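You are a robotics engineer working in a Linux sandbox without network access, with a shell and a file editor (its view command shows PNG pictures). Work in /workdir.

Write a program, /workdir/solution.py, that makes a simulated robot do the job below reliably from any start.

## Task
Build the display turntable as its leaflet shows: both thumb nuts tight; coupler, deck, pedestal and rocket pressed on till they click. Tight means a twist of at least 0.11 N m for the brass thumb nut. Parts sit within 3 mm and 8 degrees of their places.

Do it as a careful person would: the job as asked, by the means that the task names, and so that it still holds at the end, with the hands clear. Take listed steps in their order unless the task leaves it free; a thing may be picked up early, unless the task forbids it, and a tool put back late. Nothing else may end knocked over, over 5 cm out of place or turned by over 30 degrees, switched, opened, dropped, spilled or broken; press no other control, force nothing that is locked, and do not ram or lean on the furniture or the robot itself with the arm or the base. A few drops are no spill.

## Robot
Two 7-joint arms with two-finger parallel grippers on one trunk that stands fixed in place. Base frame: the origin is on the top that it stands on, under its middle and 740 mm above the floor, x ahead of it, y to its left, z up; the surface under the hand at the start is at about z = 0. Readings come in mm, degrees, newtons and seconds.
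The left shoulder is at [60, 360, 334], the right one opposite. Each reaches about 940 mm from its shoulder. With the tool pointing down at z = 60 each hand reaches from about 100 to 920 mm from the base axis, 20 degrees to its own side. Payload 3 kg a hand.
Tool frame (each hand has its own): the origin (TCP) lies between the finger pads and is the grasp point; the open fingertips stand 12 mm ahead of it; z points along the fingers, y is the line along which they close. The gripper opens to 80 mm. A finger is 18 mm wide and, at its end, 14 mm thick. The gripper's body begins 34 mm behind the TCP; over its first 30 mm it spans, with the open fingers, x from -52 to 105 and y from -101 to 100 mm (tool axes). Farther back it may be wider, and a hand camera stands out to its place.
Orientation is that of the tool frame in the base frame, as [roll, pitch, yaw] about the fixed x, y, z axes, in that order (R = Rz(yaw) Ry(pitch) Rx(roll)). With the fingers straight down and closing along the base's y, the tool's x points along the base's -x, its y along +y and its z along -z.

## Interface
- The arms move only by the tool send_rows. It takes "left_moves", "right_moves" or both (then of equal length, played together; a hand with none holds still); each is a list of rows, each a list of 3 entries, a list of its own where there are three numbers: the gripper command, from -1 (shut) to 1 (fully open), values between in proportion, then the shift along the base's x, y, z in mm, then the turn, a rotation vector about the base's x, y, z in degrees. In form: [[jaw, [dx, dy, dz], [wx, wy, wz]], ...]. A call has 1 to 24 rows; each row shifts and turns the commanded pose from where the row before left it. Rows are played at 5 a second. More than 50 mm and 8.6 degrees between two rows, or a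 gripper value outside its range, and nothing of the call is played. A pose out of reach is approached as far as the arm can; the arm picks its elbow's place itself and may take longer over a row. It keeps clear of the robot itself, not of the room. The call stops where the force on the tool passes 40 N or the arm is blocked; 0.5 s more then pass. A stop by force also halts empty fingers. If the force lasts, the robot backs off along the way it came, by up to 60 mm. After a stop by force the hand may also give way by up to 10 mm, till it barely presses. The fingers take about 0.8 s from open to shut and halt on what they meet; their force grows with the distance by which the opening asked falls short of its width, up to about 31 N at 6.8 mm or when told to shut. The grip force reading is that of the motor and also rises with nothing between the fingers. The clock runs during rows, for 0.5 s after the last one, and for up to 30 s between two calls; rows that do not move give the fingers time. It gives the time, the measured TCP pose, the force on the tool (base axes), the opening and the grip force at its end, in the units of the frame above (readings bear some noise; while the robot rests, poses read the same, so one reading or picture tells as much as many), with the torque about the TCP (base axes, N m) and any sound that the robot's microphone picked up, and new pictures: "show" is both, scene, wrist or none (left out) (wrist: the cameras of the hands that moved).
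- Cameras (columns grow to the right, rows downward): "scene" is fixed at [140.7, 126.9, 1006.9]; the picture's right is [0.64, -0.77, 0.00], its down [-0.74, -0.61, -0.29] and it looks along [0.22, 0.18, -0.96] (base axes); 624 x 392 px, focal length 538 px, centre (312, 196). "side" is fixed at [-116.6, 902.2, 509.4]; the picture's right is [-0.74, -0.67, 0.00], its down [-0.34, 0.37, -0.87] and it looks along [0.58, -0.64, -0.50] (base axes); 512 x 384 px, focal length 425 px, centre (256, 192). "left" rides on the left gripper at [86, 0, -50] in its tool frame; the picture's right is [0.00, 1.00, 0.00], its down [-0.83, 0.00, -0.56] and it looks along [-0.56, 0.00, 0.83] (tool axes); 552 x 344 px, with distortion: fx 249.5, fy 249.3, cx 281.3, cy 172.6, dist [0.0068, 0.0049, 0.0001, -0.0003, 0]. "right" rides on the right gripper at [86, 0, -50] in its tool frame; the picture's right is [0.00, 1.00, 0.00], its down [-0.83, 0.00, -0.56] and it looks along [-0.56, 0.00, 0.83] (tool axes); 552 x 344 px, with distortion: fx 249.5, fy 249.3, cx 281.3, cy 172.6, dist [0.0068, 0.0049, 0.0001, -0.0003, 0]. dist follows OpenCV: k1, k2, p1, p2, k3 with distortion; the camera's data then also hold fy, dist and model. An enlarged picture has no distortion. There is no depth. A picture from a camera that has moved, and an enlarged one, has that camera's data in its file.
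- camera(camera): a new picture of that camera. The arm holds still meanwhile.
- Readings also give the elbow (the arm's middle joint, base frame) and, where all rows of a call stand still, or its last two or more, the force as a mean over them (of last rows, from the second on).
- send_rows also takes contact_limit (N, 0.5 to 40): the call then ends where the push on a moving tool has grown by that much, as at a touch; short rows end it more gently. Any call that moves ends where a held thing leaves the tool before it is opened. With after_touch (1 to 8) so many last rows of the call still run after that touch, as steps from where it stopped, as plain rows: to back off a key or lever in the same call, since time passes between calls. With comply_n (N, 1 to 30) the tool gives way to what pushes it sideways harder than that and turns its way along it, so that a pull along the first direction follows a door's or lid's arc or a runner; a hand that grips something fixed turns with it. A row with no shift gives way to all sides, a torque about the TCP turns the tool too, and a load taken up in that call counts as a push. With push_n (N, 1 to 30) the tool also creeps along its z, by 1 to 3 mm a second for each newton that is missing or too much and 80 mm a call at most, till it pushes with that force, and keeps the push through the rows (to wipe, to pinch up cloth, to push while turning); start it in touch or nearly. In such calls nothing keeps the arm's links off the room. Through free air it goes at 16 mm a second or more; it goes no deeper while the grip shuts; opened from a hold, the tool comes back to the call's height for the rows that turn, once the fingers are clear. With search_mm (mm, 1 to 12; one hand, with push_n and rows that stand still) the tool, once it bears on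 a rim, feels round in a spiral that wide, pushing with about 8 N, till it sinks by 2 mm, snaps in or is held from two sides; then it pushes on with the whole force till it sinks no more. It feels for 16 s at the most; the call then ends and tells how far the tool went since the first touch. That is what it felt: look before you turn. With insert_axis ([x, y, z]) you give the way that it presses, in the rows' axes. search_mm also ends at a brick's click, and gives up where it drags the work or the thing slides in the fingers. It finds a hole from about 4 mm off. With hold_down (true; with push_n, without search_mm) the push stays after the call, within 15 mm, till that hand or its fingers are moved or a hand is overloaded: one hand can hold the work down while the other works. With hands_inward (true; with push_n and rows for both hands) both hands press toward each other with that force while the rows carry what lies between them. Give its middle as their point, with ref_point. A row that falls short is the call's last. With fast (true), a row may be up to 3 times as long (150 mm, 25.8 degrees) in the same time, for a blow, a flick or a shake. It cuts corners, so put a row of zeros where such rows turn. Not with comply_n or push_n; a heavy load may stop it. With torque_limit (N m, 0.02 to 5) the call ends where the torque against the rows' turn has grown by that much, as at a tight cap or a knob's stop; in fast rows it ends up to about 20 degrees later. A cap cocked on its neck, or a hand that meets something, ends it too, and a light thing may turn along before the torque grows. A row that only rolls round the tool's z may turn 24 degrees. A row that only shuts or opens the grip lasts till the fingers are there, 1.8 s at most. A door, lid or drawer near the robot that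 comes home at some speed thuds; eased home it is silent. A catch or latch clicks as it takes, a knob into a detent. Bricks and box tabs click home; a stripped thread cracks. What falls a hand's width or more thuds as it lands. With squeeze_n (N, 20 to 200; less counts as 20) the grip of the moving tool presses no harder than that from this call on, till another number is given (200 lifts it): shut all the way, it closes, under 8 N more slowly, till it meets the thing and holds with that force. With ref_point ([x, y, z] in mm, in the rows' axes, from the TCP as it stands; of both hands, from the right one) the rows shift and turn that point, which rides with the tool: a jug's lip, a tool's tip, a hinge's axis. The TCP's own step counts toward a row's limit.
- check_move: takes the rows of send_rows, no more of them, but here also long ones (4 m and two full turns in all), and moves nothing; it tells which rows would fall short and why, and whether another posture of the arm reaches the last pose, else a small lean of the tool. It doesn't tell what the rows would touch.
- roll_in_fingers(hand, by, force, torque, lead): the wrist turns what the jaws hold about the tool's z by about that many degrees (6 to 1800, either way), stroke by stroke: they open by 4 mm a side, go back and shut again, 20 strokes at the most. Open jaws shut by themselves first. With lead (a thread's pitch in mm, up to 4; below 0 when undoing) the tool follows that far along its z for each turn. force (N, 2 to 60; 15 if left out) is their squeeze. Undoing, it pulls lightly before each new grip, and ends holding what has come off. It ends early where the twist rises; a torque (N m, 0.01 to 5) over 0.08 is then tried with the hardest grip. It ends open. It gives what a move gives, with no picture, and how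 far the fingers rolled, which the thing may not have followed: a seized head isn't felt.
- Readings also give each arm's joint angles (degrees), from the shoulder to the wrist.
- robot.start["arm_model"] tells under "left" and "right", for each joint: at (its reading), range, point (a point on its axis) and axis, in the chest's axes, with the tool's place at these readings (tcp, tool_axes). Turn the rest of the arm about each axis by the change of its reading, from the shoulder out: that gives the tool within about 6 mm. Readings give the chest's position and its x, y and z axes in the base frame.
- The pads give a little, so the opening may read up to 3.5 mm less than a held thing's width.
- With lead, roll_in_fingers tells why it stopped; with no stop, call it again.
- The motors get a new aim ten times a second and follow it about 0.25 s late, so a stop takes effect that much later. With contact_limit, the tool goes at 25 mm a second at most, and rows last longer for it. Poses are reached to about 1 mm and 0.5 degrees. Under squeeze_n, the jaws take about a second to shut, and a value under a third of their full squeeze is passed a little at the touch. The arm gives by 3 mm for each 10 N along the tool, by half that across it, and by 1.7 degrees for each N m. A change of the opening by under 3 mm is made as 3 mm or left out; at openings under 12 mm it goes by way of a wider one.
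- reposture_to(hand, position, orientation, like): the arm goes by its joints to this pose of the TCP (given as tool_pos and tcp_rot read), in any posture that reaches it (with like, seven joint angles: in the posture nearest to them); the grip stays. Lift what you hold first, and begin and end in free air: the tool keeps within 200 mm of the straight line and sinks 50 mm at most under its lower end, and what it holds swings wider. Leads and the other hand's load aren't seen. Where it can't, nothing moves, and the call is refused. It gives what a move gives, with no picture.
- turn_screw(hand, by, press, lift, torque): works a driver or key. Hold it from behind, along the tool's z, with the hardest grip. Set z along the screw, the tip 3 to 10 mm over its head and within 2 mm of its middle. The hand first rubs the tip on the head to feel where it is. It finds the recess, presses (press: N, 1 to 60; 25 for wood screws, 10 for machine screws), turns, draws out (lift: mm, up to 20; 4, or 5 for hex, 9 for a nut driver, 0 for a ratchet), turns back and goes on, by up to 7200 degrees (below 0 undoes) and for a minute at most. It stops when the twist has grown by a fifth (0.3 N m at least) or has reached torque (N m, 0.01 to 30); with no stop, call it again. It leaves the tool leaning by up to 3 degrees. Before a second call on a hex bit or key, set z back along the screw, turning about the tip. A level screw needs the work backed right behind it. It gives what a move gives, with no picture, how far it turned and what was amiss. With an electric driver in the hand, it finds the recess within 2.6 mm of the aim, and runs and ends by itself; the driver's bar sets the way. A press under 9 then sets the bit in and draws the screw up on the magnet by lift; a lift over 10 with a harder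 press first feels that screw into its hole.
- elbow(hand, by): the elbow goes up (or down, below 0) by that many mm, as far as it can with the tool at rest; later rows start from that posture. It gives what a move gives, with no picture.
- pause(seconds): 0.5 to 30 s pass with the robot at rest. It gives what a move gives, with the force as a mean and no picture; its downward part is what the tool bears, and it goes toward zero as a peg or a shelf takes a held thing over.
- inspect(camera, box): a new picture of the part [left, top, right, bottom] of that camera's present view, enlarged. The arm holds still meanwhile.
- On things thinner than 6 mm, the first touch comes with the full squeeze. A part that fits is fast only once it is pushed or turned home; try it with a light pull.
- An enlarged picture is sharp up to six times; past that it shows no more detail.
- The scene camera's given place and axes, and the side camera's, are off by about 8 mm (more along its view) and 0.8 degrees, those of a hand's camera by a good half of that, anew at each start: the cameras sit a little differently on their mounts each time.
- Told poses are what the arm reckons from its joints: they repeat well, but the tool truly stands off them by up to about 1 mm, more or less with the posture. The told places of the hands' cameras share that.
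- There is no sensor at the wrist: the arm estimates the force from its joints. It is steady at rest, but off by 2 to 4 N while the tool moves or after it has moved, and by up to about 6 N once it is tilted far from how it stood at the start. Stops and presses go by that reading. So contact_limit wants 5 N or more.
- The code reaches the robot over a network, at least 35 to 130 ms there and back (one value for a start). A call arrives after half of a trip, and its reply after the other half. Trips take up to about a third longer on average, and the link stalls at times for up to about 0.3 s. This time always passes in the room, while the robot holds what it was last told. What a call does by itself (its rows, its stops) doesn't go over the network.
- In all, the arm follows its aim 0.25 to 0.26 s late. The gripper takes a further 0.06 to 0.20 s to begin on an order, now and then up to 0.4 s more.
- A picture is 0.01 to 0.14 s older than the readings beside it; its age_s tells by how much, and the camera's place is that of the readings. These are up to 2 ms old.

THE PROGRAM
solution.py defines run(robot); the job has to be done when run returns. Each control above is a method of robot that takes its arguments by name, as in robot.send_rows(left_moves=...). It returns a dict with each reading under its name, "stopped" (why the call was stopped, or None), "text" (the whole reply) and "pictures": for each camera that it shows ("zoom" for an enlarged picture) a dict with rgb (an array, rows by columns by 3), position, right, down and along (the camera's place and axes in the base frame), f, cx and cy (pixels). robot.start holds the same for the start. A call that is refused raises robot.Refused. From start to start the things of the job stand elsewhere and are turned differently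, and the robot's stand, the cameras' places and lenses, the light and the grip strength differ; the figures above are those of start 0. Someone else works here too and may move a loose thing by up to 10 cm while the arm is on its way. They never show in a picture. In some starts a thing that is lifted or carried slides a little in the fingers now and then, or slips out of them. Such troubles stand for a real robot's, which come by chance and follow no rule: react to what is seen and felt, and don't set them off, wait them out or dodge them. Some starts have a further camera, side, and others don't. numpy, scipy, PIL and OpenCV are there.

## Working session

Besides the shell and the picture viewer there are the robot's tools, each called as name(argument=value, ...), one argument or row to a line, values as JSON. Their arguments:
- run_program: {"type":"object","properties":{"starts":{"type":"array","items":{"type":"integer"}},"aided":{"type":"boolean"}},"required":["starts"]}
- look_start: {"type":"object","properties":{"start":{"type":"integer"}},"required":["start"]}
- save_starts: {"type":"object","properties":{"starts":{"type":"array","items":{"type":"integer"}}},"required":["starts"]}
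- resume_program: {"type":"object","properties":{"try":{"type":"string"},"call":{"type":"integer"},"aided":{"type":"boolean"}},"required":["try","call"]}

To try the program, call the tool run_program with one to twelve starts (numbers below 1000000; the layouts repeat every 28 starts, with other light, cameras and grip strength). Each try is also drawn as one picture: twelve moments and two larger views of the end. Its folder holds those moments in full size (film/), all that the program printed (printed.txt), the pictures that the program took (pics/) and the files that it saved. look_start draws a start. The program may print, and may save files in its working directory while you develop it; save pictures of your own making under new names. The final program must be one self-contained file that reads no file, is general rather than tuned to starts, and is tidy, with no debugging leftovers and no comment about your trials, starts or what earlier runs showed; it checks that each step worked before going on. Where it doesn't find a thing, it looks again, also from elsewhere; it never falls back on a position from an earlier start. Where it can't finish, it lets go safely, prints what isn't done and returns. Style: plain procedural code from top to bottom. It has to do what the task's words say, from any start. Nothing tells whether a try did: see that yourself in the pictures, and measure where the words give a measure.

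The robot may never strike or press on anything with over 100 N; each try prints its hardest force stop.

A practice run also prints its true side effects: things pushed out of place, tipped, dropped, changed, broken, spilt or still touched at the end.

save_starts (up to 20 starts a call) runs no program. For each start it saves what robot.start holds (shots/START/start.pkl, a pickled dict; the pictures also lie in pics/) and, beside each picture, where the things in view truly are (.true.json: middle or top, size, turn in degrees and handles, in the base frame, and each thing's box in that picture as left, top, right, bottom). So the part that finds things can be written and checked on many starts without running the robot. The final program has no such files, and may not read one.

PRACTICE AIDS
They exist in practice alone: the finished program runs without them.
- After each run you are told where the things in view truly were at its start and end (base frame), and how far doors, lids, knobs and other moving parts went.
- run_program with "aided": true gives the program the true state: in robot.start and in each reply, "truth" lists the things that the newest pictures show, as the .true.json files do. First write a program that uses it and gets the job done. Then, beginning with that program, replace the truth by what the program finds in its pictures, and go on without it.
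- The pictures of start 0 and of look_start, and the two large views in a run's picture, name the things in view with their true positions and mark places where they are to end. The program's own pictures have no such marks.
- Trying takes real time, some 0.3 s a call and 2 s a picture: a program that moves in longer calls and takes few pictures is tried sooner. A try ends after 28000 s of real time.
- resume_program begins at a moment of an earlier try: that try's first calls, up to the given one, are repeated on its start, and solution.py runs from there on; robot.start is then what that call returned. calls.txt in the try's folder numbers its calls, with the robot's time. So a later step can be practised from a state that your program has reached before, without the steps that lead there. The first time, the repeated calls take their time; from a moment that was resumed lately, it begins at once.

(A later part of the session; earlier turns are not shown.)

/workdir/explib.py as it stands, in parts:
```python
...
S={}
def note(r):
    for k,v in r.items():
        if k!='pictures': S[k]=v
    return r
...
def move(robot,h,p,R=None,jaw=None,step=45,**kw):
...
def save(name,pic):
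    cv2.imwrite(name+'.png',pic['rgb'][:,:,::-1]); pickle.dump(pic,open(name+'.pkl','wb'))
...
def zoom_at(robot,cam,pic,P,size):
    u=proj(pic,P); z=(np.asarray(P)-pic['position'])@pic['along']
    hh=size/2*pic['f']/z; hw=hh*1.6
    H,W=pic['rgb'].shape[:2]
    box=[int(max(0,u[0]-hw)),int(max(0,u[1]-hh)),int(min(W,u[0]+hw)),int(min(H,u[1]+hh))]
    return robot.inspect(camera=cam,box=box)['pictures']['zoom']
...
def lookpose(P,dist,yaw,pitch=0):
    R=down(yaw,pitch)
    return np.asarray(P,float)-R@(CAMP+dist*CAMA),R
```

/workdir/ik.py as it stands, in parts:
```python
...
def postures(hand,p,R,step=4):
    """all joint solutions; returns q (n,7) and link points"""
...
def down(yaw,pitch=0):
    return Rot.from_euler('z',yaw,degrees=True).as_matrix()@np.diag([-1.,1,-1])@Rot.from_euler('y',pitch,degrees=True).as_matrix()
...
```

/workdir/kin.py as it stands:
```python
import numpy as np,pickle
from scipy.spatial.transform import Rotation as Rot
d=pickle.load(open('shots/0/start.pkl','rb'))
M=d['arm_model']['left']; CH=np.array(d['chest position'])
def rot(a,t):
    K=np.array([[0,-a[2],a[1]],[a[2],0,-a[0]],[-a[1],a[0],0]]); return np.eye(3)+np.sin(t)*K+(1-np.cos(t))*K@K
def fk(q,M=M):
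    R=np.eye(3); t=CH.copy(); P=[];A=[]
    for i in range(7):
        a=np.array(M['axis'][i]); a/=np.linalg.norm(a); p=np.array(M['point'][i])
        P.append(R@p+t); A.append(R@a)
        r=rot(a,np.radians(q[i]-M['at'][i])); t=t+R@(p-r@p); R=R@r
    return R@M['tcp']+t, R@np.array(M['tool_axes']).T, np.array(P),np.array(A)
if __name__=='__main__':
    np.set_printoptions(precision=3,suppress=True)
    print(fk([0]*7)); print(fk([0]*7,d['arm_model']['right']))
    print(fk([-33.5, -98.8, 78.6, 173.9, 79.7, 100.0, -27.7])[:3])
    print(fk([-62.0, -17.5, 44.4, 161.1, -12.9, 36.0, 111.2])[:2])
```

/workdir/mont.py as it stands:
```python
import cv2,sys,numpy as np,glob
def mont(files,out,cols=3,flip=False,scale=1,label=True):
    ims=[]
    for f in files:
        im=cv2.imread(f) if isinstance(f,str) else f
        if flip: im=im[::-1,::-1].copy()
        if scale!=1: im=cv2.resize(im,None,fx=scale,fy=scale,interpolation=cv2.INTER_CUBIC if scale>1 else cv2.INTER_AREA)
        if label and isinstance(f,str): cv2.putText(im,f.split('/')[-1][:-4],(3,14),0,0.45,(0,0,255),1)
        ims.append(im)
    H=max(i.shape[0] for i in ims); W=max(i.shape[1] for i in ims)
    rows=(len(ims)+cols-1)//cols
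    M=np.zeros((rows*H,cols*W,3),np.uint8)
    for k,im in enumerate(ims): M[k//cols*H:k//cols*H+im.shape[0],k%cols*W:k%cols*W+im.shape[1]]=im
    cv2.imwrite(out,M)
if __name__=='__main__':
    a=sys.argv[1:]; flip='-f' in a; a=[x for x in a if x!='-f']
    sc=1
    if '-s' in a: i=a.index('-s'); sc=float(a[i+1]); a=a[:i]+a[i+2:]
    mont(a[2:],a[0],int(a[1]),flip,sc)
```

```bash
cd /workdir; (cat explib.py; sed '/^if __name__/,$d' ik.py) > solution.py; cat >> solution.py <<'E'
def rpy(R): return Rot.from_matrix(R).as_euler('xyz',degrees=True).tolist()
def run(robot):
    np.set_printoptions(precision=0,suppress=True,linewidth=200)
    note(robot.start)
    r=move(robot,'right',[400,-400,350])
    for yaw in (90,180,0):
      for rad in (260,230,200,170,140):
        p=np.array([60+rad,360,140.]); R=down(yaw)
        q,L=postures('left',p,R,2)
        for want in (150,):
            m=(q[:,1]>-30)&(abs(q[:,2])<90)&(q[:,5]<5)
            if not m.any(): print(yaw,rad,'none'); continue
            a=q[m][np.argmin(abs(abs(q[m][:,4])-want))]
            try:
                r=note(robot.reposture_to(hand='left',position=p.tolist(),orientation=rpy(R),like=a.tolist()))
                print(yaw,rad,a,'->',np.array(S['left_joint angles']),S['left_tool_pos'],r['stopped'],S['time'])
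                for rows in ([[1,[0,0,-70],[0,0,0]]],[[1,[0,0,-120],[0,0,0]]],[[1,[0,0,0],[0,0,60]]],[[1,[0,0,0],[0,0,-60]]],[[1,[-30,0,0],[0,0,0]]]):
                    print('    ',rows,robot.check_move(left_moves=rows)['text'][:200])
                r=move(robot,'left',p+[0,0,-40]); print('   after down',np.array(S['left_joint angles']),S['left_tool_pos'])
                if rad==200: save('s%d'%yaw,robot.camera(camera='side')['pictures']['side'])
                r=move(robot,'left',p)
            except robot.Refused as e:
                print(yaw,rad,a,'refused',e)
E
```

```text
(no output)
```

run_program(
  starts=[0],
)

```text
start 0: the program ran to its end; ended at 54 s after 74 calls; force stops 0; side effects: none; picture: runs/008_start0/film.png
truly, at the start (base frame, mm): square turntable plinth middle [332.0, 261.0, 28.0], turned -92.0 degrees; teal gear motor middle [295.0, 414.0, 18.0], turned -90.0 degrees; nylon spacer middle [469.0, 551.0, 10.0], turned 31.0 degrees; nylon spacer middle [475.0, 484.0, 10.0], turned -8.0 degrees; roller post middle [450.0, 336.0, 21.0], turned 97.0 degrees; roller post middle [493.0, 404.0, 21.0], turned -63.0 degrees; roller post middle [517.0, 515.0, 21.0], turned 80.0 degrees; roller post middle [462.0, 281.0, 21.0], turned -166.0 degrees; brass thumb nut middle [448.0, 423.0, 7.0], turned -144.0 degrees; brass thumb nut middle [338.0, 487.0, 7.0], turned 136.0 degrees; cross coupler middle [150.0, 502.0, 13.0], turned 68.0 degrees; round card deck middle [353.0, 38.0, 10.0], turned -80.0 degrees; round pedestal middle [473.0, 229.0, 21.0], turned -166.0 degrees; model rocket middle [523.0, -1.0, 13.0], turned 60.0 degrees; turntable leaflet middle [634.0, 270.0, 133.0], turned -90.0 degrees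; pin rack middle [390.0, 475.0, 7.0], turned -90.0 degrees
truly, at the end (base frame, mm): square turntable plinth middle [332.0, 261.0, 28.0], turned -92.0 degrees; teal gear motor middle [295.0, 414.0, 18.0], turned -90.0 degrees; nylon spacer middle [469.0, 551.0, 10.0], turned 31.0 degrees; nylon spacer middle [475.0, 484.0, 10.0], turned -8.0 degrees; roller post middle [450.0, 336.0, 21.0], turned 97.0 degrees; roller post middle [493.0, 404.0, 21.0], turned -63.0 degrees; roller post middle [517.0, 515.0, 21.0], turned 80.0 degrees; roller post middle [462.0, 281.0, 21.0], turned -166.0 degrees; brass thumb nut middle [448.0, 423.0, 7.0], turned -144.0 degrees; brass thumb nut middle [338.0, 487.0, 7.0], turned 136.0 degrees; cross coupler middle [150.0, 502.0, 13.0], turned 68.0 degrees; round card deck middle [353.0, 38.0, 10.0], turned -80.0 degrees; round pedestal middle [473.0, 229.0, 21.0], turned -166.0 degrees; model rocket middle [523.0, -1.0, 13.0], turned 60.0 degrees; pin rack middle [390.0, 475.0, 7.0], turned -90.0 degrees; motor test rig middle [350.0, -420.0, 30.0], turned -90.0 degrees
 short: row 1 (row 1: joint 1 at its end (1 is at the shoulder); short by 19.0 mm and 0.0 degrees; another posture of the arm reaches the last pose)
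     [[1, [0, 0, 0], [0, 0, 60]]] every row is in reach
     [[1, [0, 0, 0], [0, 0, -60]]] every row is in reach
     [[1, [-30, 0, 0], [0, 0, 0]]] every row is in reach
   after down [-112.  -16.   99.  160. -138.  -24.  -52.] [288.9, 360.0, 99.9]
180 200 [ -71.  -17.   59.  163. -149.  -29.  -40.] -> [ -70.  -17.   58.  164. -150.  -29.  -40.] [259.9, 360.3, 140.2] None 35.0
     [[1, [0, 0, -70], [0, 0, 0]]] every row is in reach
     [[1, [0, 0, -120], [0, 0, 0]]] left hand would fall short: row 1 (row 1: joint 1 at its end (1 is at the shoulder); short by 29.0 mm and 0.0 degrees; another posture of the arm reaches the last pose)
     [[1, [0, 0, 0], [0, 0, 60]]] every row is in reach
     [[1, [0, 0, 0], [0, 0, -60]]] every row is in reach
     [[1, [-30, 0, 0], [0, 0, 0]]] every row is in reach
   after down [-102.   -9.   92.  163. -150.  -19.  -40.] [260.0, 360.0, 99.4]
180 170 [ -59.  -19.   46.  169. -150.  -28.  -42.] refused it found no way there; nothing moved
180 140 [ 51. -23. -36. 174. 151. -28.  44.] refused it found no way there; nothing moved
0 260 [ -79.   15.   89.  152.  150.  -31. -144.] -> [ -80.   18.   91.  153.  144.  -32. -138.] [320.1, 360.3, 139.5] None 45.2
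     [[1, [0, 0, -70], [0, 0, 0]]] every row is in reach
     [[1, [0, 0, -120], [0, 0, 0]]] every row is in reach
     [[1, [0, 0, 0], [0, 0, 60]]] every row is in reach
     [[1, [0, 0, 0], [0, 0, -60]]] every row is in reach
     [[1, [-30, 0, 0], [0, 0, 0]]] every row is in reach
   after down [ -61.   19.   73.  154.  136.  -27. -128.] [319.6, 359.7, 100.0]
0 230 [  85.  -15.  -75.  158.  149.  -30. -142.] -> [  86.  -17.  -75.  158.  146.  -31. -138.] [290.2, 360.3, 140.2] None 52.4
     [[1, [0, 0, -70], [0, 0, 0]]] every row is in reach
     [[1, [0, 0, -120], [0, 0, 0]]] every row is in reach
     [[1, [0, 0, 0], [0, 0, 60]]] every row is in reach
     [[1, [0, 0, 0], [0, 0, -60]]] every row is in reach
     [[1, [-30, 0, 0], [0, 0, 0]]] every row is in reach
   after down [ 110.  -17.  -97.  160.  136.  -24. -125.] [290.1, 359.8, 100.6]
0 200 [  71.  -17.  -59.  163.  149.  -29. -140.] refused it found no way there; nothing moved
0 170 [  59.  -19.  -46.  169.  150.  -28. -138.] refused it found no way there; nothing moved
0 140 [  51.  -23.  -36.  174.  151.  -28. -136.] refused it found no way there; nothing moved
```

```bash
cd /workdir/runs/008_start0; grep -v "every row" printed.txt | cut -c1-260; python3 ../../mont.py ../../v/a.png 2  s*0.png
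```

```text
90 260 [  79.   15.  -89.  152. -150.  -31. -126.] -> [  79.   14.  -88.  152. -152.  -31. -123.] [319.6, 360.0, 139.9] None 7.4
   after down [  58.   18.  -69.  154. -139.  -26. -138.] [320.1, 360.0, 100.0]
90 230 [ -85.  -15.   75.  158. -149.  -30. -128.] -> [ -83.  -14.   73.  158. -151.  -29. -126.] [289.5, 359.8, 140.2] None 14.5
     [[1, [0, 0, -120], [0, 0, 0]]] left hand would fall short: row 1 (row 1: the arm would meet the robot's body; short by 19.0 mm and 0.0 degrees; another posture of the arm reaches the last pose)
   after down [-114.  -15.  101.  159. -140.  -23. -140.] [290.7, 360.2, 99.2]
90 200 [ -71.  -17.   59.  163. -149.  -29. -130.] -> [ -71.  -17.   59.  163. -149.  -29. -131.] [260.0, 360.2, 140.1] None 17.7
     [[1, [0, 0, -70], [0, 0, 0]]] left hand would fall short: row 1 (row 1: the arm would meet the robot's body; short by 41.0 mm and 0.0 degrees; no clear posture reaches the last pose from here; it does with the tool turned by [-11.
     [[1, [0, 0, -120], [0, 0, 0]]] left hand would fall short: row 1 (row 1: the arm would meet the robot's body; short by 90.0 mm and 0.0 degrees; no clear posture reaches the last pose from here; it does with the tool turned by [-11.
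   after down [ -90.   -9.   80.  162. -154.  -21. -124.] [260.1, 359.9, 109.7]
90 170 [ -59.  -19.   46.  169. -150.  -28. -132.] refused it found no way there; nothing moved
90 140 [ -51.  -23.   36.  174. -151.  -28. -134.] refused it found no way there; nothing moved
180 260 [  79.   15.  -89.  152. -150.  -31.  -36.] -> [  79.   16.  -89.  152. -149.  -32.  -38.] [319.6, 360.3, 139.7] None 24.8
   after down [  60.   19.  -71.  154. -137.  -27.  -51.] [320.0, 359.7, 100.6]
180 230 [ -85.  -15.   75.  158. -149.  -30.  -38.] -> [ -86.  -15.   75.  158. -149.  -30.  -39.] [290.5, 360.0, 140.1] None 31.9
     [[1, [0, 0, -120], [0, 0, 0]]] left hand would fall short: row 1 (row 1: joint 1 at its end (1 is at the shoulder); short by 19.0 mm and 0.0 degrees; another posture of the arm reaches the last pose)
   after down [-112.  -16.   99.  160. -138.  -24.  -52.] [288.9, 360.0, 99.9]
180 200 [ -71.  -17.   59.  163. -149.  -29.  -40.] -> [ -70.  -17.   58.  164. -150.  -29.  -40.] [259.9, 360.3, 140.2] None 35.0
     [[1, [0, 0, -120], [0, 0, 0]]] left hand would fall short: row 1 (row 1: joint 1 at its end (1 is at the shoulder); short by 29.0 mm and 0.0 degrees; another posture of the arm reaches the last pose)
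   after down [-102.   -9.   92.  163. -150.  -19.  -40.] [260.0, 360.0, 99.4]
180 170 [ -59.  -19.   46.  169. -150.  -28.  -42.] refused it found no way there; nothing moved
180 140 [ 51. -23. -36. 174. 151. -28.  44.] refused it found no way there; nothing moved
0 260 [ -79.   15.   89.  152.  150.  -31. -144.] -> [ -80.   18.   91.  153.  144.  -32. -138.] [320.1, 360.3, 139.5] None 45.2
   after down [ -61.   19.   73.  154.  136.  -27. -128.] [319.6, 359.7, 100.0]
0 230 [  85.  -15.  -75.  158.  149.  -30. -142.] -> [  86.  -17.  -75.  158.  146.  -31. -138.] [290.2, 360.3, 140.2] None 52.4
   after down [ 110.  -17.  -97.  160.  136.  -24. -125.] [290.1, 359.8, 100.6]
0 200 [  71.  -17.  -59.  163.  149.  -29. -140.] refused it found no way there; nothing moved
0 170 [  59.  -19.  -46.  169.  150.  -28. -138.] refused it found no way there; nothing moved
0 140 [  51.  -23.  -36.  174.  151.  -28. -136.] refused it found no way there; nothing moved
```

View /workdir/v/a.png

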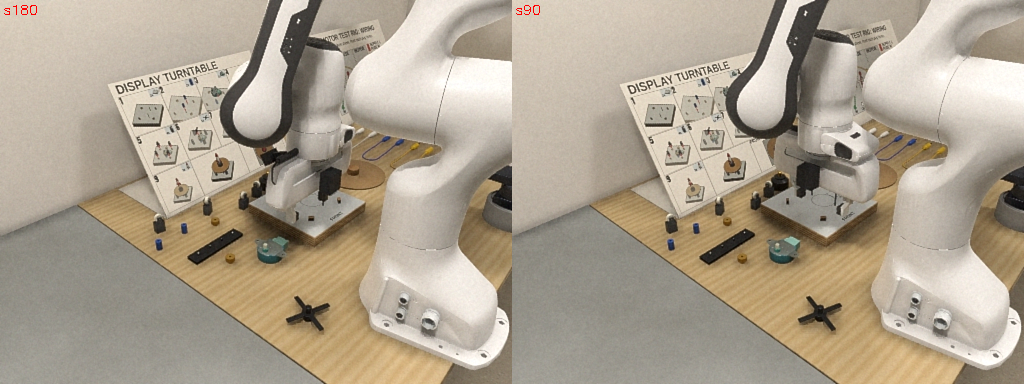

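```bash
cd /workdir
python3 - <<'E'
import pickle,numpy as np
from scipy.spatial.transform import Rotation as Rot
from kin import fk
np.set_printoptions(precision=2,suppress=True,linewidth=200)
out=[]
for s in range(28):
    d=pickle.load(open(f'shots/{s}/start.pkl','rb'))
    for h in ('left','right'):
        p=d['pictures'][h]; R=Rot.from_euler('xyz',d[h+'_tcp_rot'],degrees=True).as_matrix()
        t=R.T@(p['position']-d[h+'_tool_pos']); C=R.T@np.array([p['right'],p['down'],p['along']]).T
        a=np.radians(34); C0=np.array([[0,1,0],[-np.cos(a),0,-np.sin(a)],[-np.sin(a),0,np.cos(a)]]).T
        w=Rot.from_matrix(C@C0.T).as_rotvec(degrees=True)
        out.append(np.r_[t,w])
        if s<6: print(s,h,t,w,np.array(d['arm_model'][h]['tcp'])+d['chest position']-d[h+'_tool_pos'])
out=np.array(out); print(out[::2].mean(0),out[::2].std(0)); print(out[1::2].mean(0),out[1::2].std(0))
E
```

```text
0 left [ 85.29   0.2  -50.05] [-0.07 -0.18 -0.06] [-0.1  0.1  0.3]
0 right [ 86.5   0.4 -50.5] [-0.08 -0.15 -0.04] [-0.1  0.2  0.1]
1 left [ 86.   -0.4 -50.2] [ 0.05 -0.19 -0.05] [-0.   0.2  0.1]
1 right [ 85.8    0.25 -50.1 ] [ 0.05 -0.18 -0.08] [-0.2  0.1 -0.1]
2 left [ 85.6    0.45 -50.2 ] [ 0.06 -0.28  0.05] [ 0.  -0.3  0.2]
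2 right [ 86.5   -0.05 -50.4 ] [ 0.06 -0.25  0.04] [-0.2 -0.2  0.2]
3 left [ 86.7   0.6 -50. ] [-0.02 -0.21  0.02] [ 0.1  0.  -0.1]
3 right [ 86.1  -0.2 -50.3] [-0.   -0.21  0.02] [0.1 0.  0.1]
4 left [ 85.81  -0.01 -49.95] [ 0.   -0.18  0.01] [ 0.1  0.  -0.2]
4 right [ 86.01   0.5  -50.25] [-0.04 -0.17 -0.05] [0. 0. 0.]
5 left [ 86.5  -0.7 -50. ] [-0.07 -0.21  0.04] [ 0.   0.  -0.1]
5 right [ 86.    0.1 -50.4] [-0.04 -0.21  0.04] [ 0.  -0.1  0.2]
[ 85.93   0.15 -49.7    0.    -0.23  -0.01] [1.4  0.45 1.66 0.06 0.05 0.05]
[ 86.35   0.   -50.31   0.01  -0.22  -0.01] [0.38 0.28 0.2  0.06 0.04 0.06]
```

```bash
cd /workdir; python3 - <<'E'
import pickle,numpy as np,glob
from scipy.spatial.transform import Rotation as Rot
np.set_printoptions(precision=2,suppress=True,linewidth=200)
for s in range(28):
    d=pickle.load(open(f'shots/{s}/start.pkl','rb'))
    for h in ('left',):
        p=d['pictures'][h]; R=Rot.from_euler('xyz',d[h+'_tcp_rot'],degrees=True).as_matrix()
        t=R.T@(p['position']-d[h+'_tool_pos']); print(s,t,end='; ')
E
cat explib.py > solution.py; cat >> solution.py <<'E'
def rec(robot,h,L,name,P=None,size=None,box=None):
    p=robot.camera(camera=h)['pictures'][h] if P is not None else None
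    z=zoom_at(robot,h,p,P,size) if P is not None else robot.inspect(camera=h,box=box)['pictures']['zoom']
    z=dict(z); z['read']=dict(S); z['read'].pop('text',0); z['hand']=h; z['name']=name; L.append(z)
def run(robot):
    np.set_printoptions(precision=1,suppress=True,linewidth=200)
    note(robot.start); L=[]
    T={t['name']:t for t in robot.start['truth']}
    c=np.array(T['square turntable plinth']['centre']); c[2]=22
    move(robot,'right',[400,-400,350])
    for h,yaws,park in (('left',(-120,-60,0,60,120),[250,650,350]),('right',(-120,-60,0,60,120),[400,-400,350])):
        move(robot,h,c+[30,-30,300])
        for yaw in yaws:
          for dist in (250,170):
            q,R=lookpose(c,dist,yaw)
            move(robot,h,q,R); note(robot.pause(seconds=1))
            print(h,q,S[h+'_tool_pos'],S[h+'_tcp_rot'],S[h+'_joint angles'])
            rec(robot,h,L,'plinth',c,200 if dist>200 else 150)
        for jaw in (1,0,-0.5):
            move(robot,h,c+[0,0,90],down(0),jaw=jaw); note(robot.pause(seconds=1))
            w=int((jaw+1)*20*2.78)
            rec(robot,h,L,'finger',box=[281-w-60,225,281-w+32,310]); rec(robot,h,L,'finger',box=[281+w-32,225,281+w+60,310])
        move(robot,h,c+[0,0,300],down(0),jaw=1);move(robot,h,park)
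    pickle.dump(L,open('L.pkl','wb'))
E
```

```text
0 [ 85.29   0.2  -50.05]; 1 [ 86.   -0.4 -50.2]; 2 [ 85.6    0.45 -50.2 ]; 3 [ 86.7   0.6 -50. ]; 4 [ 85.81  -0.01 -49.95]; 5 [ 86.5  -0.7 -50. ]; 6 [ 86.2   0.9 -49.8]; 7 [ 85.59   0.65 -50.15]; 8 [ 86.99  -0.5  -49.85]; 9 [ 86.2   0.8 -49.9]; 10 [ 86.2  -0.5 -50. ]; 11 [ 86.9   -0.05 -49.9 ]; 12 [ 85.7    0.56 -50.2 ]; 13 [ 87.09   0.5  -49.85]; 14 [ 86.91   0.24 -50.05]; 15 [ 86.7   0.4 -50.1]; 16 [ 85.6    0.15 -50.  ]; 17 [ 86.7  -0.2 -50.2]; 18 [ 86.2    0.85 -49.7 ]; 19 [ 85.7   0.2 -50.1]; 20 [ 86.7    0.45 -50.  ]; 21 [ 85.5  -0.1 -50.4]; 22 [ 86.7   0.1 -49.9]; 23 [ 79.2  -0.  -41.1]; 24 [ 85.61   0.4  -49.95]; 25 [ 85.6   0.2 -50.1]; 26 [ 85.7  -0.3 -50. ]; 27 [ 86.5  -0.8 -50. ]; 
```

run_program(
  starts=[5,10,26],
  aided=true,
)

```text
start 5: the program ran to its end; ended at 108 s after 111 calls; force stops 0; side effects: none; picture: runs/009_start5/film.png
truly, at the start (base frame, mm): square turntable plinth middle [290.0, 120.0, 28.0], turned -90.0 degrees; teal gear motor middle [130.0, 144.0, 18.0], turned 114.0 degrees; nylon spacer middle [216.0, 264.0, 10.0], turned 44.0 degrees; nylon spacer middle [395.0, 403.0, 10.0], turned 50.0 degrees; roller post middle [271.0, 274.0, 21.0], turned 3.0 degrees; roller post middle [387.0, 286.0, 21.0], turned 141.0 degrees; roller post middle [430.0, 299.0, 21.0], turned 45.0 degrees; roller post middle [438.0, 113.0, 21.0], turned -11.0 degrees; brass thumb nut middle [293.0, 397.0, 7.0], turned 43.0 degrees; brass thumb nut middle [412.0, 172.0, 7.0], turned 41.0 degrees; cross coupler middle [200.0, 377.0, 13.0], turned -140.0 degrees; round card deck middle [165.0, -98.0, 10.0], turned -70.0 degrees; round pedestal middle [427.0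, 7.0, 21.0], turned 90.0 degrees; model rocket middle [357.0, -62.0, 15.0], turned -93.0 degrees; turntable leaflet middle [584.0, 120.0, 133.0], turned -90.0 degrees; pin rack middle [340.0, 325.0, 7.0], turned -90.0 degrees
truly, at the end (base frame, mm): square turntable plinth middle [290.0, 120.0, 28.0], turned -90.0 degrees; teal gear motor middle [130.0, 144.0, 18.0], turned 114.0 degrees; nylon spacer middle [216.0, 264.0, 10.0], turned 44.0 degrees; nylon spacer middle [395.0, 403.0, 10.0], turned 50.0 degrees; roller post middle [271.0, 274.0, 21.0], turned 3.0 degrees; roller post middle [387.0, 286.0, 21.0], turned 141.0 degrees; roller post middle [430.0, 299.0, 21.0], turned 45.0 degrees; roller post middle [438.0, 113.0, 21.0], turned -11.0 degrees; brass thumb nut middle [293.0, 397.0, 7.0], turned 43.0 degrees; brass thumb nut middle [412.0, 172.0, 7.0], turned 41.0 degrees; cross coupler middle [200.0, 377.0, 13.0], turned -140.0 degrees; round card deck middle [165.0, -98.0, 10.0], turned -70.0 degrees; round pedestal middle [427.0, 7.0, 21.0], turned 90.0 degrees; model rocket middle [357.0, -62.0, 15.0], turned -93.0 degrees; white banana plug middle [390.0, -368.0, 6.0], turned 0.0 degrees; white banana plug middle [432.0, -368.0, 6.0], turned 0.0 degrees
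left [316.9 166.6 179.2] [316.9, 166.6, 179.5] [-179.6, 0.0, 60.0] [28.5, -23.9, 10.3, 169.0, 7.3, 35.1, -88.1]
left [294.5 127.9 112.9] [294.2, 127.4, 112.6] [179.8, 0.0, 60.1] [30.3, -7.4, 16.4, 168.8, 6.5, 18.3, -79.5]
left [263.1 166.6 179.2] [263.7, 167.0, 179.3] [179.9, -0.1, 119.7] [8.8, -41.9, 46.7, 173.7, 42.0, 46.4, -45.1]
left [285.5 127.9 112.9] [285.3, 127.5, 113.1] [-179.8, 0.1, 120.1] [-7.0, -14.3, 62.7, 168.0, 35.8, 22.4, -38.6]
left [236.2 120.  179.2] [236.5, 120.3, 178.8] [-180.0, 0.0, 179.9] [5.9, -46.4, 60.2, 169.5, 52.6, 52.2, 17.4]
left [280.9 120.  112.9] [280.8, 120.2, 113.1] [180.0, 0.0, 179.9] [-18.6, -23.6, 79.7, 165.6, 52.9, 29.5, 11.2]
left [263.1  73.4 179.2] [263.0, 72.9, 179.8] [179.9, 0.1, -119.9] [-9.9, -46.2, 72.9, 159.3, 57.1, 55.1, 74.6]
left [285.5 112.1 112.9] [285.7, 111.7, 113.3] [-179.9, -0.2, -120.0] [-25.0, -36.7, 88.1, 162.1, 66.4, 40.7, 62.7]
left [316.9  73.4 179.2] [315.8, 74.4, 177.2] [-179.8, 0.1, -61.3] [-29.1, -64.3, 81.8, 152.1, 70.3, 71.1, 118.9]
left [294.5 112.1 112.9] [295.1, 112.8, 112.8] [179.9, 0.0, -60.1] [-28.3, -63.3, 91.6, 159.4, 81.5, 64.6, 114.5]
right [316.9 166.6 179.2] [318.7, 147.8, 213.2] [-179.9, 0.2, 88.6] [-45.3, -51.3, 97.6, 117.1, 56.5, 68.0, 118.5]
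right [294.5 127.9 112.9] [318.7, 147.8, 213.2] [-179.9, 0.2, 88.6] [-45.3, -51.3, 97.6, 117.1, 56.5, 68.0, 118.5]
right [263.1 166.6 179.2] [263.4, 166.8, 179.6] [179.6, -0.2, 119.7] [-42.8, -43.3, 106.5, 120.3, 51.3, 57.2, 95.9]
right [285.5 127.9 112.9] [285.0, 127.9, 112.4] [-179.8, -0.2, 120.2] [-48.7, -45.5, 113.6, 125.5, 58.4, 50.4, 87.0]
right [236.2 120.  179.2] [235.9, 119.7, 179.3] [179.9, 0.4, -179.9] [-34.6, -29.0, 104.4, 132.6, 39.6, 46.8, 42.3]
right [280.9 120.  112.9] [281.1, 119.9, 113.3] [-180.0, -0.1, -179.9] [-53.2, -36.3, 119.9, 128.4, 49.0, 43.1, 32.1]
right [263.1  73.4 179.2] [262.8, 73.7, 179.0] [-179.9, 0.0, -120.4] [-36.9, -12.0, 103.1, 140.5, 19.0, 38.3, -8.3]
right [285.5 112.1 112.9] [285.5, 111.8, 113.0] [-179.9, 0.0, -119.9] [-60.4, -29.4, 127.0, 130.6, 39.8, 37.6, -23.1]
right [316.9  73.4 179.2] [316.4, 73.2, 179.1] [179.9, 0.1, -60.0] [-61.2, -12.0, 121.1, 135.8, 16.6, 39.1, -72.5]
right [294.5 112.1 112.9] [295.0, 112.5, 113.2] [179.9, 0.1, -60.0] [-69.4, -25.7, 134.8, 130.4, 32.5, 35.3, -79.1]

start 10: the program ran to its end; ended at 109 s after 111 calls; force stops 0; side effects: none; picture: runs/009_start10/film.png
truly, at the start (base frame, mm): square turntable plinth middle [340.0, 170.0, 28.0], turned -90.0 degrees; teal gear motor middle [185.0, 286.0, 18.0], turned 157.0 degrees; nylon spacer middle [470.0, 285.0, 18.0], turned -57.0 degrees; nylon spacer middle [462.0, 457.0, 10.0], turned -115.0 degrees; roller post middle [490.0, 111.0, 21.0], turned 81.0 degrees; roller post middle [351.0, 378.0, 21.0], turned -117.0 degrees; roller post middle [401.0, 388.0, 21.0], turned -105.0 degrees; roller post middle [309.0, 304.0, 21.0], turned -133.0 degrees; brass thumb nut middle [190.0, 161.0, 7.0], turned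 -111.0 degrees; brass thumb nut middle [518.0, 429.0, 7.0], turned 119.0 degrees; cross coupler middle [183.0, 453.0, 13.0], turned -167.0 degrees; round card deck middle [267.0, -50.0, 10.0], turned 19.0 degrees; round pedestal middle [477.0, 221.0, 21.0], turned 1.0 degrees; model rocket middle [592.0, -126.0, 15.0], turned 169.0 degrees; turntable leaflet middle [634.0, 170.0, 133.0], turned -90.0 degrees; pin rack middle [477.0, 338.0, 7.0], turned -113.0 degrees
truly, at the end (base frame, mm): square turntable plinth middle [340.0, 170.0, 28.0], turned -90.0 degrees; teal gear motor middle [185.0, 286.0, 18.0], turned 157.0 degrees; nylon spacer middle [470.0, 285.0, 18.0], turned -57.0 degrees; nylon spacer middle [462.0, 457.0, 10.0], turned -115.0 degrees; roller post middle [490.0, 111.0, 21.0], turned 81.0 degrees; roller post middle [351.0, 378.0, 21.0], turned -117.0 degrees; roller post middle [401.0, 388.0, 21.0], turned -105.0 degrees; roller post middle [309.0, 304.0, 21.0], turned -133.0 degrees; brass thumb nut middle [190.0, 161.0, 7.0], turned -111.0 degrees; brass thumb nut middle [518.0, 429.0, 7.0], turned 119.0 degrees; cross coupler middle [183.0, 453.0, 13.0], turned -167.0 degrees; round card deck middle [267.0, -50.0, 10.0], turned 19.0 degrees; round pedestal middle [477.0, 221.0, 21.0], turned 1.0 degrees; model rocket middle [592.0, -126.0, 15.0], turned 169.0 degrees; motor test rig middle [350.0, -520.0, 30.0], turned -90.0 degrees; blue banana plug middle [394.0, -318.0, 6.0], turned 0.0 degrees
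left [366.9 216.6 179.2] [366.9, 216.1, 179.3] [-179.8, 0.1, 60.1] [19.0, -20.2, 7.1, 166.1, 4.5, 34.3, -97.9]
left [344.5 177.9 112.9] [344.5, 177.5, 113.2] [179.8, -0.2, 59.7] [21.4, -6.3, 12.4, 167.4, 3.6, 18.6, -90.0]
left [313.1 216.6 179.2] [313.9, 217.4, 179.4] [-179.9, 0.1, 120.0] [9.5, -32.8, 26.5, 173.8, 23.1, 38.5, -46.3]
left [335.5 177.9 112.9] [335.3, 177.3, 113.1] [-179.9, 0.0, 120.1] [2.5, -8.5, 35.3, 168.3, 15.2, 19.3, -36.8]
left [286.2 170.  179.2] [286.3, 170.8, 179.5] [180.0, -0.2, -179.9] [7.5, -35.9, 42.0, 171.8, 35.7, 42.5, 15.6]
left [330.9 170.  112.9] [330.4, 169.8, 112.8] [179.8, 0.2, -179.9] [-9.7, -10.3, 51.5, 167.9, 23.1, 20.0, 19.6]
left [313.1 123.4 179.2] [313.2, 123.2, 179.0] [-180.0, -0.1, -120.2] [-7.7, -30.7, 58.3, 162.6, 40.4, 42.3, 74.2]
left [335.5 162.1 112.9] [335.3, 161.7, 113.3] [-179.8, 0.0, -119.9] [-23.8, -12.7, 68.2, 165.7, 32.6, 22.2, 73.4]
left [366.9 123.4 179.2] [367.8, 123.6, 178.8] [179.9, 0.1, -60.0] [-35.1, -41.7, 78.3, 153.3, 54.9, 52.8, 118.6]
left [344.5 162.1 112.9] [344.4, 162.2, 113.1] [179.9, 0.1, -60.0] [-41.1, -40.1, 90.5, 159.8, 68.0, 44.1, 108.8]
right [366.9 216.6 179.2] [368.4, 197.7, 215.2] [-179.9, 0.1, 90.1] [120.5, 54.9, -75.9, 101.8, 56.6, 71.9, 118.6]
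right [344.5 177.9 112.9] [368.4, 197.7, 215.2] [-179.9, 0.1, 90.1] [120.5, 54.9, -75.9, 101.8, 56.6, 71.9, 118.6]
right [313.1 216.6 179.2] [324.1, 212.6, 185.9] [-179.8, 0.1, 113.9] [123.8, 53.5, -71.7, 104.3, 55.9, 67.1, 98.8]
right [335.5 177.9 112.9] [335.4, 177.2, 113.1] [179.9, -0.1, 119.7] [120.1, 52.4, -63.1, 111.4, 58.4, 56.1, 88.1]
right [286.2 170.  179.2] [286.3, 170.7, 179.7] [179.8, -0.1, -179.8] [128.2, 36.2, -65.4, 118.5, 42.5, 53.0, 38.8]
right [330.9 170.  112.9] [330.6, 169.9, 112.4] [-179.9, -0.1, 179.8] [115.9, 44.4, -56.1, 114.1, 49.6, 49.7, 32.0]
right [313.1 123.4 179.2] [313.1, 123.2, 179.8] [180.0, 0.1, -119.8] [121.6, 23.7, -60.1, 126.5, 29.6, 45.0, -18.4]
right [335.5 162.1 112.9] [335.2, 162.5, 112.6] [179.8, -0.1, -120.2] [108.9, 37.7, -48.2, 116.1, 40.9, 44.6, -24.2]
right [366.9 123.4 179.2] [367.6, 123.5, 179.9] [-179.9, 0.3, -59.8] [102.7, 22.7, -46.5, 121.2, 23.6, 45.0, -78.8]
right [344.5 162.1 112.9] [344.5, 161.9, 112.5] [-180.0, -0.1, -59.9] [99.6, 33.5, -39.1, 116.1, 31.8, 41.3, -79.5]

start 26: the program ran to its end; ended at 109 s after 111 calls; force stops 0; side effects: none; picture: runs/009_start26/film.png
truly, at the start (base frame, mm): square turntable plinth middle [290.0, 120.0, 28.0], turned -90.0 degrees; teal gear motor middle [204.0, 287.0, 18.0], turned -74.0 degrees; nylon spacer middle [426.0, 386.0, 10.0], turned 93.0 degrees; nylon spacer middle [385.0, 270.0, 10.0], turned -149.0 degrees; roller post middle [378.0, 379.0, 21.0], turned -93.0 degrees; roller post middle [422.0, 168.0, 21.0], turned -78.0 degrees; roller post middle [445.0, 37.0, 21.0], turned -68.0 degrees; roller post middle [411.0, 74.0, 21.0], turned -83.0 degrees; brass thumb nut middle [364.0, 1.0, 7.0], turned -84.0 degrees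; brass thumb nut middle [426.0, 332.0, 7.0], turned -22.0 degrees; cross coupler middle [229.0, 405.0, 13.0], turned -153.0 degrees; round card deck middle [211.0, -76.0, 10.0], turned 93.0 degrees; round pedestal middle [391.0, -66.0, 21.0], turned 81.0 degrees; model rocket middle [419.0, -149.0, 15.0], turned -7.0 degrees; turntable leaflet middle [584.0, 120.0, 133.0], turned -90.0 degrees; pin rack middle [340.0, 325.0, 7.0], turned -90.0 degrees
truly, at the end (base frame, mm): square turntable plinth middle [290.0, 120.0, 28.0], turned -90.0 degrees; teal gear motor middle [204.0, 287.0, 18.0], turned -74.0 degrees; nylon spacer middle [426.0, 386.0, 10.0], turned 93.0 degrees; nylon spacer middle [385.0, 270.0, 10.0], turned -149.0 degrees; roller post middle [378.0, 379.0, 21.0], turned -93.0 degrees; roller post middle [422.0, 168.0, 21.0], turned -78.0 degrees; roller post middle [445.0, 37.0, 21.0], turned -68.0 degrees; roller post middle [411.0, 74.0, 21.0], turned -83.0 degrees; brass thumb nut middle [364.0, 1.0, 7.0], turned -84.0 degrees; brass thumb nut middle [426.0, 332.0, 7.0], turned -22.0 degrees; cross coupler middle [229.0, 405.0, 13.0], turned -153.0 degrees; round card deck middle [211.0, -76.0, 10.0], turned 93.0 degrees; round pedestal middle [391.0, -66.0, 21.0], turned 81.0 degrees; model rocket middle [419.0, -149.0, 15.0], turned -7.0 degrees; white banana plug middle [390.0, -368.0, 6.0], turned 0.0 degrees; white banana plug middle [432.0, -368.0, 6.0], turned 0.0 degrees
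left [316.9 166.6 179.2] [317.3, 166.6, 179.3] [-179.6, 0.0, 59.9] [31.9, -23.6, 6.0, 169.0, 4.3, 34.9, -86.2]
left [294.5 127.9 112.9] [293.7, 127.8, 113.6] [179.9, -0.3, 60.0] [34.3, -7.7, 11.9, 168.8, 4.0, 18.7, -77.8]
left [263.1 166.6 179.2] [264.0, 166.8, 178.8] [179.9, 0.4, 119.9] [7.9, -42.5, 48.0, 173.8, 43.8, 46.5, -46.0]
left [285.5 127.9 112.9] [285.7, 128.3, 113.0] [179.9, -0.3, 120.0] [-9.4, -15.2, 65.5, 167.8, 36.9, 23.2, -39.3]
left [236.2 120.  179.2] [235.8, 119.7, 179.5] [-179.8, 0.4, 179.8] [5.6, -47.5, 61.0, 169.5, 53.9, 52.7, 16.8]
left [280.9 120.  112.9] [281.4, 120.0, 112.9] [179.9, -0.2, -179.7] [-20.0, -25.3, 81.3, 165.1, 54.8, 31.3, 10.2]
left [263.1  73.4 179.2] [262.4, 73.6, 179.2] [179.9, 0.1, -120.1] [-10.3, -47.4, 73.4, 159.4, 58.2, 56.1, 73.7]
left [285.5 112.1 112.9] [285.2, 112.4, 113.3] [-179.9, -0.2, -120.1] [-25.0, -38.3, 88.3, 162.1, 67.7, 42.2, 61.8]
left [316.9  73.4 179.2] [316.6, 74.2, 177.0] [-179.8, 0.2, -61.4] [-29.4, -64.5, 81.9, 152.0, 70.3, 71.2, 118.7]
left [294.5 112.1 112.9] [294.3, 112.1, 113.3] [180.0, -0.3, -60.0] [-27.9, -63.5, 91.6, 159.6, 81.8, 64.7, 114.7]
right [316.9 166.6 179.2] [316.9, 149.0, 214.1] [-180.0, 0.0, 89.0] [-45.0, -51.1, 97.6, 117.1, 56.4, 67.8, 118.4]
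right [294.5 127.9 112.9] [316.9, 149.0, 214.1] [-180.0, 0.0, 89.0] [-45.0, -51.1, 97.6, 117.1, 56.4, 67.8, 118.4]
right [263.1 166.6 179.2] [262.0, 166.2, 179.3] [-179.9, 0.1, 119.9] [-42.9, -43.2, 106.6, 120.2, 50.9, 57.7, 96.0]
right [285.5 127.9 112.9] [285.9, 127.8, 112.8] [-179.9, 0.1, 119.9] [-48.7, -45.6, 113.6, 125.4, 58.1, 50.4, 87.5]
right [236.2 120.  179.2] [235.6, 120.0, 179.3] [179.6, -0.2, 180.0] [-35.0, -28.6, 104.7, 132.5, 39.9, 46.8, 42.0]
right [280.9 120.  112.9] [281.6, 119.8, 113.0] [-179.9, -0.1, -179.9] [-53.3, -36.4, 119.8, 128.3, 49.0, 43.1, 32.1]
right [263.1  73.4 179.2] [263.1, 74.1, 178.8] [-180.0, 0.3, -120.0] [-37.1, -12.2, 103.3, 140.6, 19.5, 38.0, -9.1]
right [285.5 112.1 112.9] [285.5, 111.7, 113.8] [-179.9, -0.1, -119.8] [-60.2, -29.4, 126.7, 130.5, 39.7, 37.9, -23.0]
right [316.9  73.4 179.2] [317.3, 73.0, 178.7] [-179.9, -0.1, -60.1] [-62.6, -11.6, 122.5, 135.9, 15.5, 38.9, -71.6]
right [294.5 112.1 112.9] [293.4, 112.2, 113.3] [-179.9, -0.1, -60.1] [-69.1, -25.6, 134.8, 130.6, 32.0, 35.1, -78.4]
```

```bash
cd /workdir
cat > vcore.py <<'E'
import numpy as np, cv2
from scipy.spatial import ConvexHull
from scipy.spatial.transform import Rotation
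from scipy.optimize import least_squares

def unit(v): 
    v=np.asarray(v,float); return v/np.linalg.norm(v,axis=-1,keepdims=True)
def frame(at=(0,0,0),turn=(0,0,0)):
    T=np.eye(4); T[:3,:3]=Rotation.from_rotvec(turn,degrees=True).as_matrix(); T[:3,3]=at; return T
def moved(T,P): return np.asarray(P,float)@T[:3,:3].T+T[:3,3]
inv=np.linalg.inv
def box(x,y,z): return np.array([[a,b,c] for a in x for b in y for c in z],float)
def ring(r,z,at=(0,0),n=40):
    a=np.arange(n)*2*np.pi/n; r=r*2/(1+np.cos(np.pi/n))
    return np.c_[at[0]+r*np.cos(a),at[1]+r*np.sin(a),np.full(n,float(z))]
def lathe(profile,at=(0,0),n=40): return np.vstack([ring(r,z,at,n) for r,z in profile])
def model(solids,marks=(),step=1.0):
    rows=[];planes=[]
    def add(a,b,n1,n2,sharp,k):
        m=max(1,int(round(np.linalg.norm(b-a)/step))); w=min(1,np.linalg.norm(b-a)/m/step)
        for t in (np.arange(m)+.5)/m: rows.append(np.r_[a+t*(b-a),unit(b-a),n1,n2,sharp,k,w])
    for k,pts in enumerate(solids):
        h=ConvexHull(pts); N=h.equations[:,:3]
        planes.append(np.unique(h.equations.round(5),axis=0))
        for i,(tri,nb) in enumerate(zip(h.simplices,h.neighbors)):
            for c,j in enumerate(nb):
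                if j>i and N[i]@N[j]<0.99999:
                    a,b=pts[np.delete(tri,c)]; add(a,b,N[i],N[j],N[i]@N[j]<0.8,k)
    for pts,n in marks:
        ns=np.broadcast_to(n,pts.shape)
        for a,b,m in zip(pts,np.roll(pts,-1,0),ns): add(a,b,m,m,True,-1)
    r=np.array(rows)
    return dict(at=r[:,:3],way=r[:,3:6],n1=r[:,6:9],n2=r[:,9:12],sharp=r[:,12]>0,solid=r[:,13].astype(int),weight=r[:,14],planes=planes,solids=solids)
def hidden(m,P,eye):
    d=eye-P; P=P+0.4*unit(d); out=np.zeros(len(P),bool)
    for pl in m['planes']:
        s=P@pl[:,:3].T+pl[:,3]+0.03; v=d@pl[:,:3].T
        t=-s/np.where(abs(v)<1e-9,1e-9,v)
        out|=np.maximum(np.where(v<0,t,0).max(1),0)<np.minimum(np.where(v>=0,t,1).min(1),1)
    return out
def project(view,P):
    c=moved(inv(view['cam']),P); return c[...,:2]/c[...,2:]*view['f']+view['centre']
def outline(view,m,T,screens=()):
    eye=moved(inv(T),view['cam'][:3,3]); d=eye-m['at']
    f1,f2=(d*m['n1']).sum(1)>0,(d*m['n2']).sum(1)>0
    i=np.flatnonzero((f1!=f2)|(m['sharp']&f1&f2)); i=i[~hidden(m,m['at'][i],eye)]
    for s,U in screens: i=i[~hidden(s,moved(inv(U)@T,m['at'][i]),moved(inv(U),view['cam'][:3,3]))]
    u=project(view,moved(T,m['at'][i])); H,W=view['rgb'].shape[:2]
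    ok=(u[:,0]>4)&(u[:,0]<W-5)&(u[:,1]>4)&(u[:,1]<H-5); i,u=i[ok],u[ok]
    t=project(view,moved(T,m['at'][i]+0.1*m['way'][i]))-u
    t=t/np.maximum(np.linalg.norm(t,axis=1,keepdims=True),1e-9)
    return i,u,np.c_[-t[:,1],t[:,0]]
def sample(img,u):
    u=u.astype(np.float32); return cv2.remap(img,u[...,0],u[...,1],cv2.INTER_LINEAR,borderMode=cv2.BORDER_REPLICATE)
def edges(view,u,n,reach):
    s=np.arange(-reach-1.5,reach+1.6,0.5); t=np.c_[n[:,1],-n[:,0]]
    line=u[:,None]+s[None,:,None]*n[:,None]
    c=sum(sample(view['soft'],line+k*t[:,None]) for k in (-1.5,0,1.5))/3
    g=np.linalg.norm(c[:,4:]-c[:,:-4],axis=2); s=s[2:-2]
    peak=(g[:,1:-1]>=g[:,:-2])&(g[:,1:-1]>g[:,2:])
    k=1+np.argmax(peak*np.sqrt(np.minimum(g[:,1:-1],60))*np.exp(-0.7*(s[1:-1]/reach)**2),1); r=np.arange(len(u))
    a,b,c=g[r,k-1],g[r,k],g[r,k+1]
    off=s[k]+0.25*np.clip((a-c)/np.minimum(a-2*b+c,-1e-6),-1,1)
    return off,np.clip((b-3)/12,0,1)*peak[r,k-1]
def mkview(p,fix=np.eye(4)):
    T=np.eye(4); T[:3,:3]=Rotation.from_matrix(np.array([p['right'],p['down'],p['along']]).T).as_matrix(); T[:3,3]=p['position']
    return dict(told=T,cam=T@fix,f=p['f'],centre=np.array([p['cx'],p['cy']])-0.5,rgb=p['rgb'],soft=cv2.GaussianBlur(p['rgb'].astype(np.float32),(0,0),0.8))
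def draw(view,items,scale=2,screens=()):
    im=cv2.resize(view['rgb'][:,:,::-1],None,fx=scale,fy=scale,interpolation=cv2.INTER_CUBIC)
    for m,T in items:
        i,u,n=outline(view,m,T,screens)
        for a in (u+0.5)*scale-0.5: cv2.circle(im,(int(a[0]*16),int(a[1]*16)),10,(255,0,255),-1,cv2.LINE_AA,4)
    return im
E
cat > t1.py <<'E'
from vcore import *; import pickle; from mont import mont
L=pickle.load(open('runs/009_start5/L.pkl','rb'))
def plinth(top=24,half=90,sx=13,sy=30,sr=2,st=56.5,pr=60,pl=6,pw=3,ph=10,wh=89.3):
    S=[box((-half,half),(-half,half),(0,top))]
    S+=[lathe([(sr,top),(sr,st)],(sx,y),16) for y in (-sy,sy)]
    S+=[moved(frame(turn=(0,0,a)),box((pr-pw,pr+pw),(-pl,pl),(top,top+ph))) for a in (45,135,225,315)]
    return model(S,step=1.5)
m=plinth(); T=frame((290,120,0),(0,0,-90))
V=[mkview(p) for p in L if p['name']=='plinth']
mont([draw(V[i],[(m,T)],1.5) for i in (1,5,7,15)],'v/a.png',2,True)
mont([p['rgb'][:,:,::-1].copy() for p in L if p['name']=='finger'][:6],'v/b.png',4,True,0.75)
E
python3 t1.py
```

```text
(no output)
```

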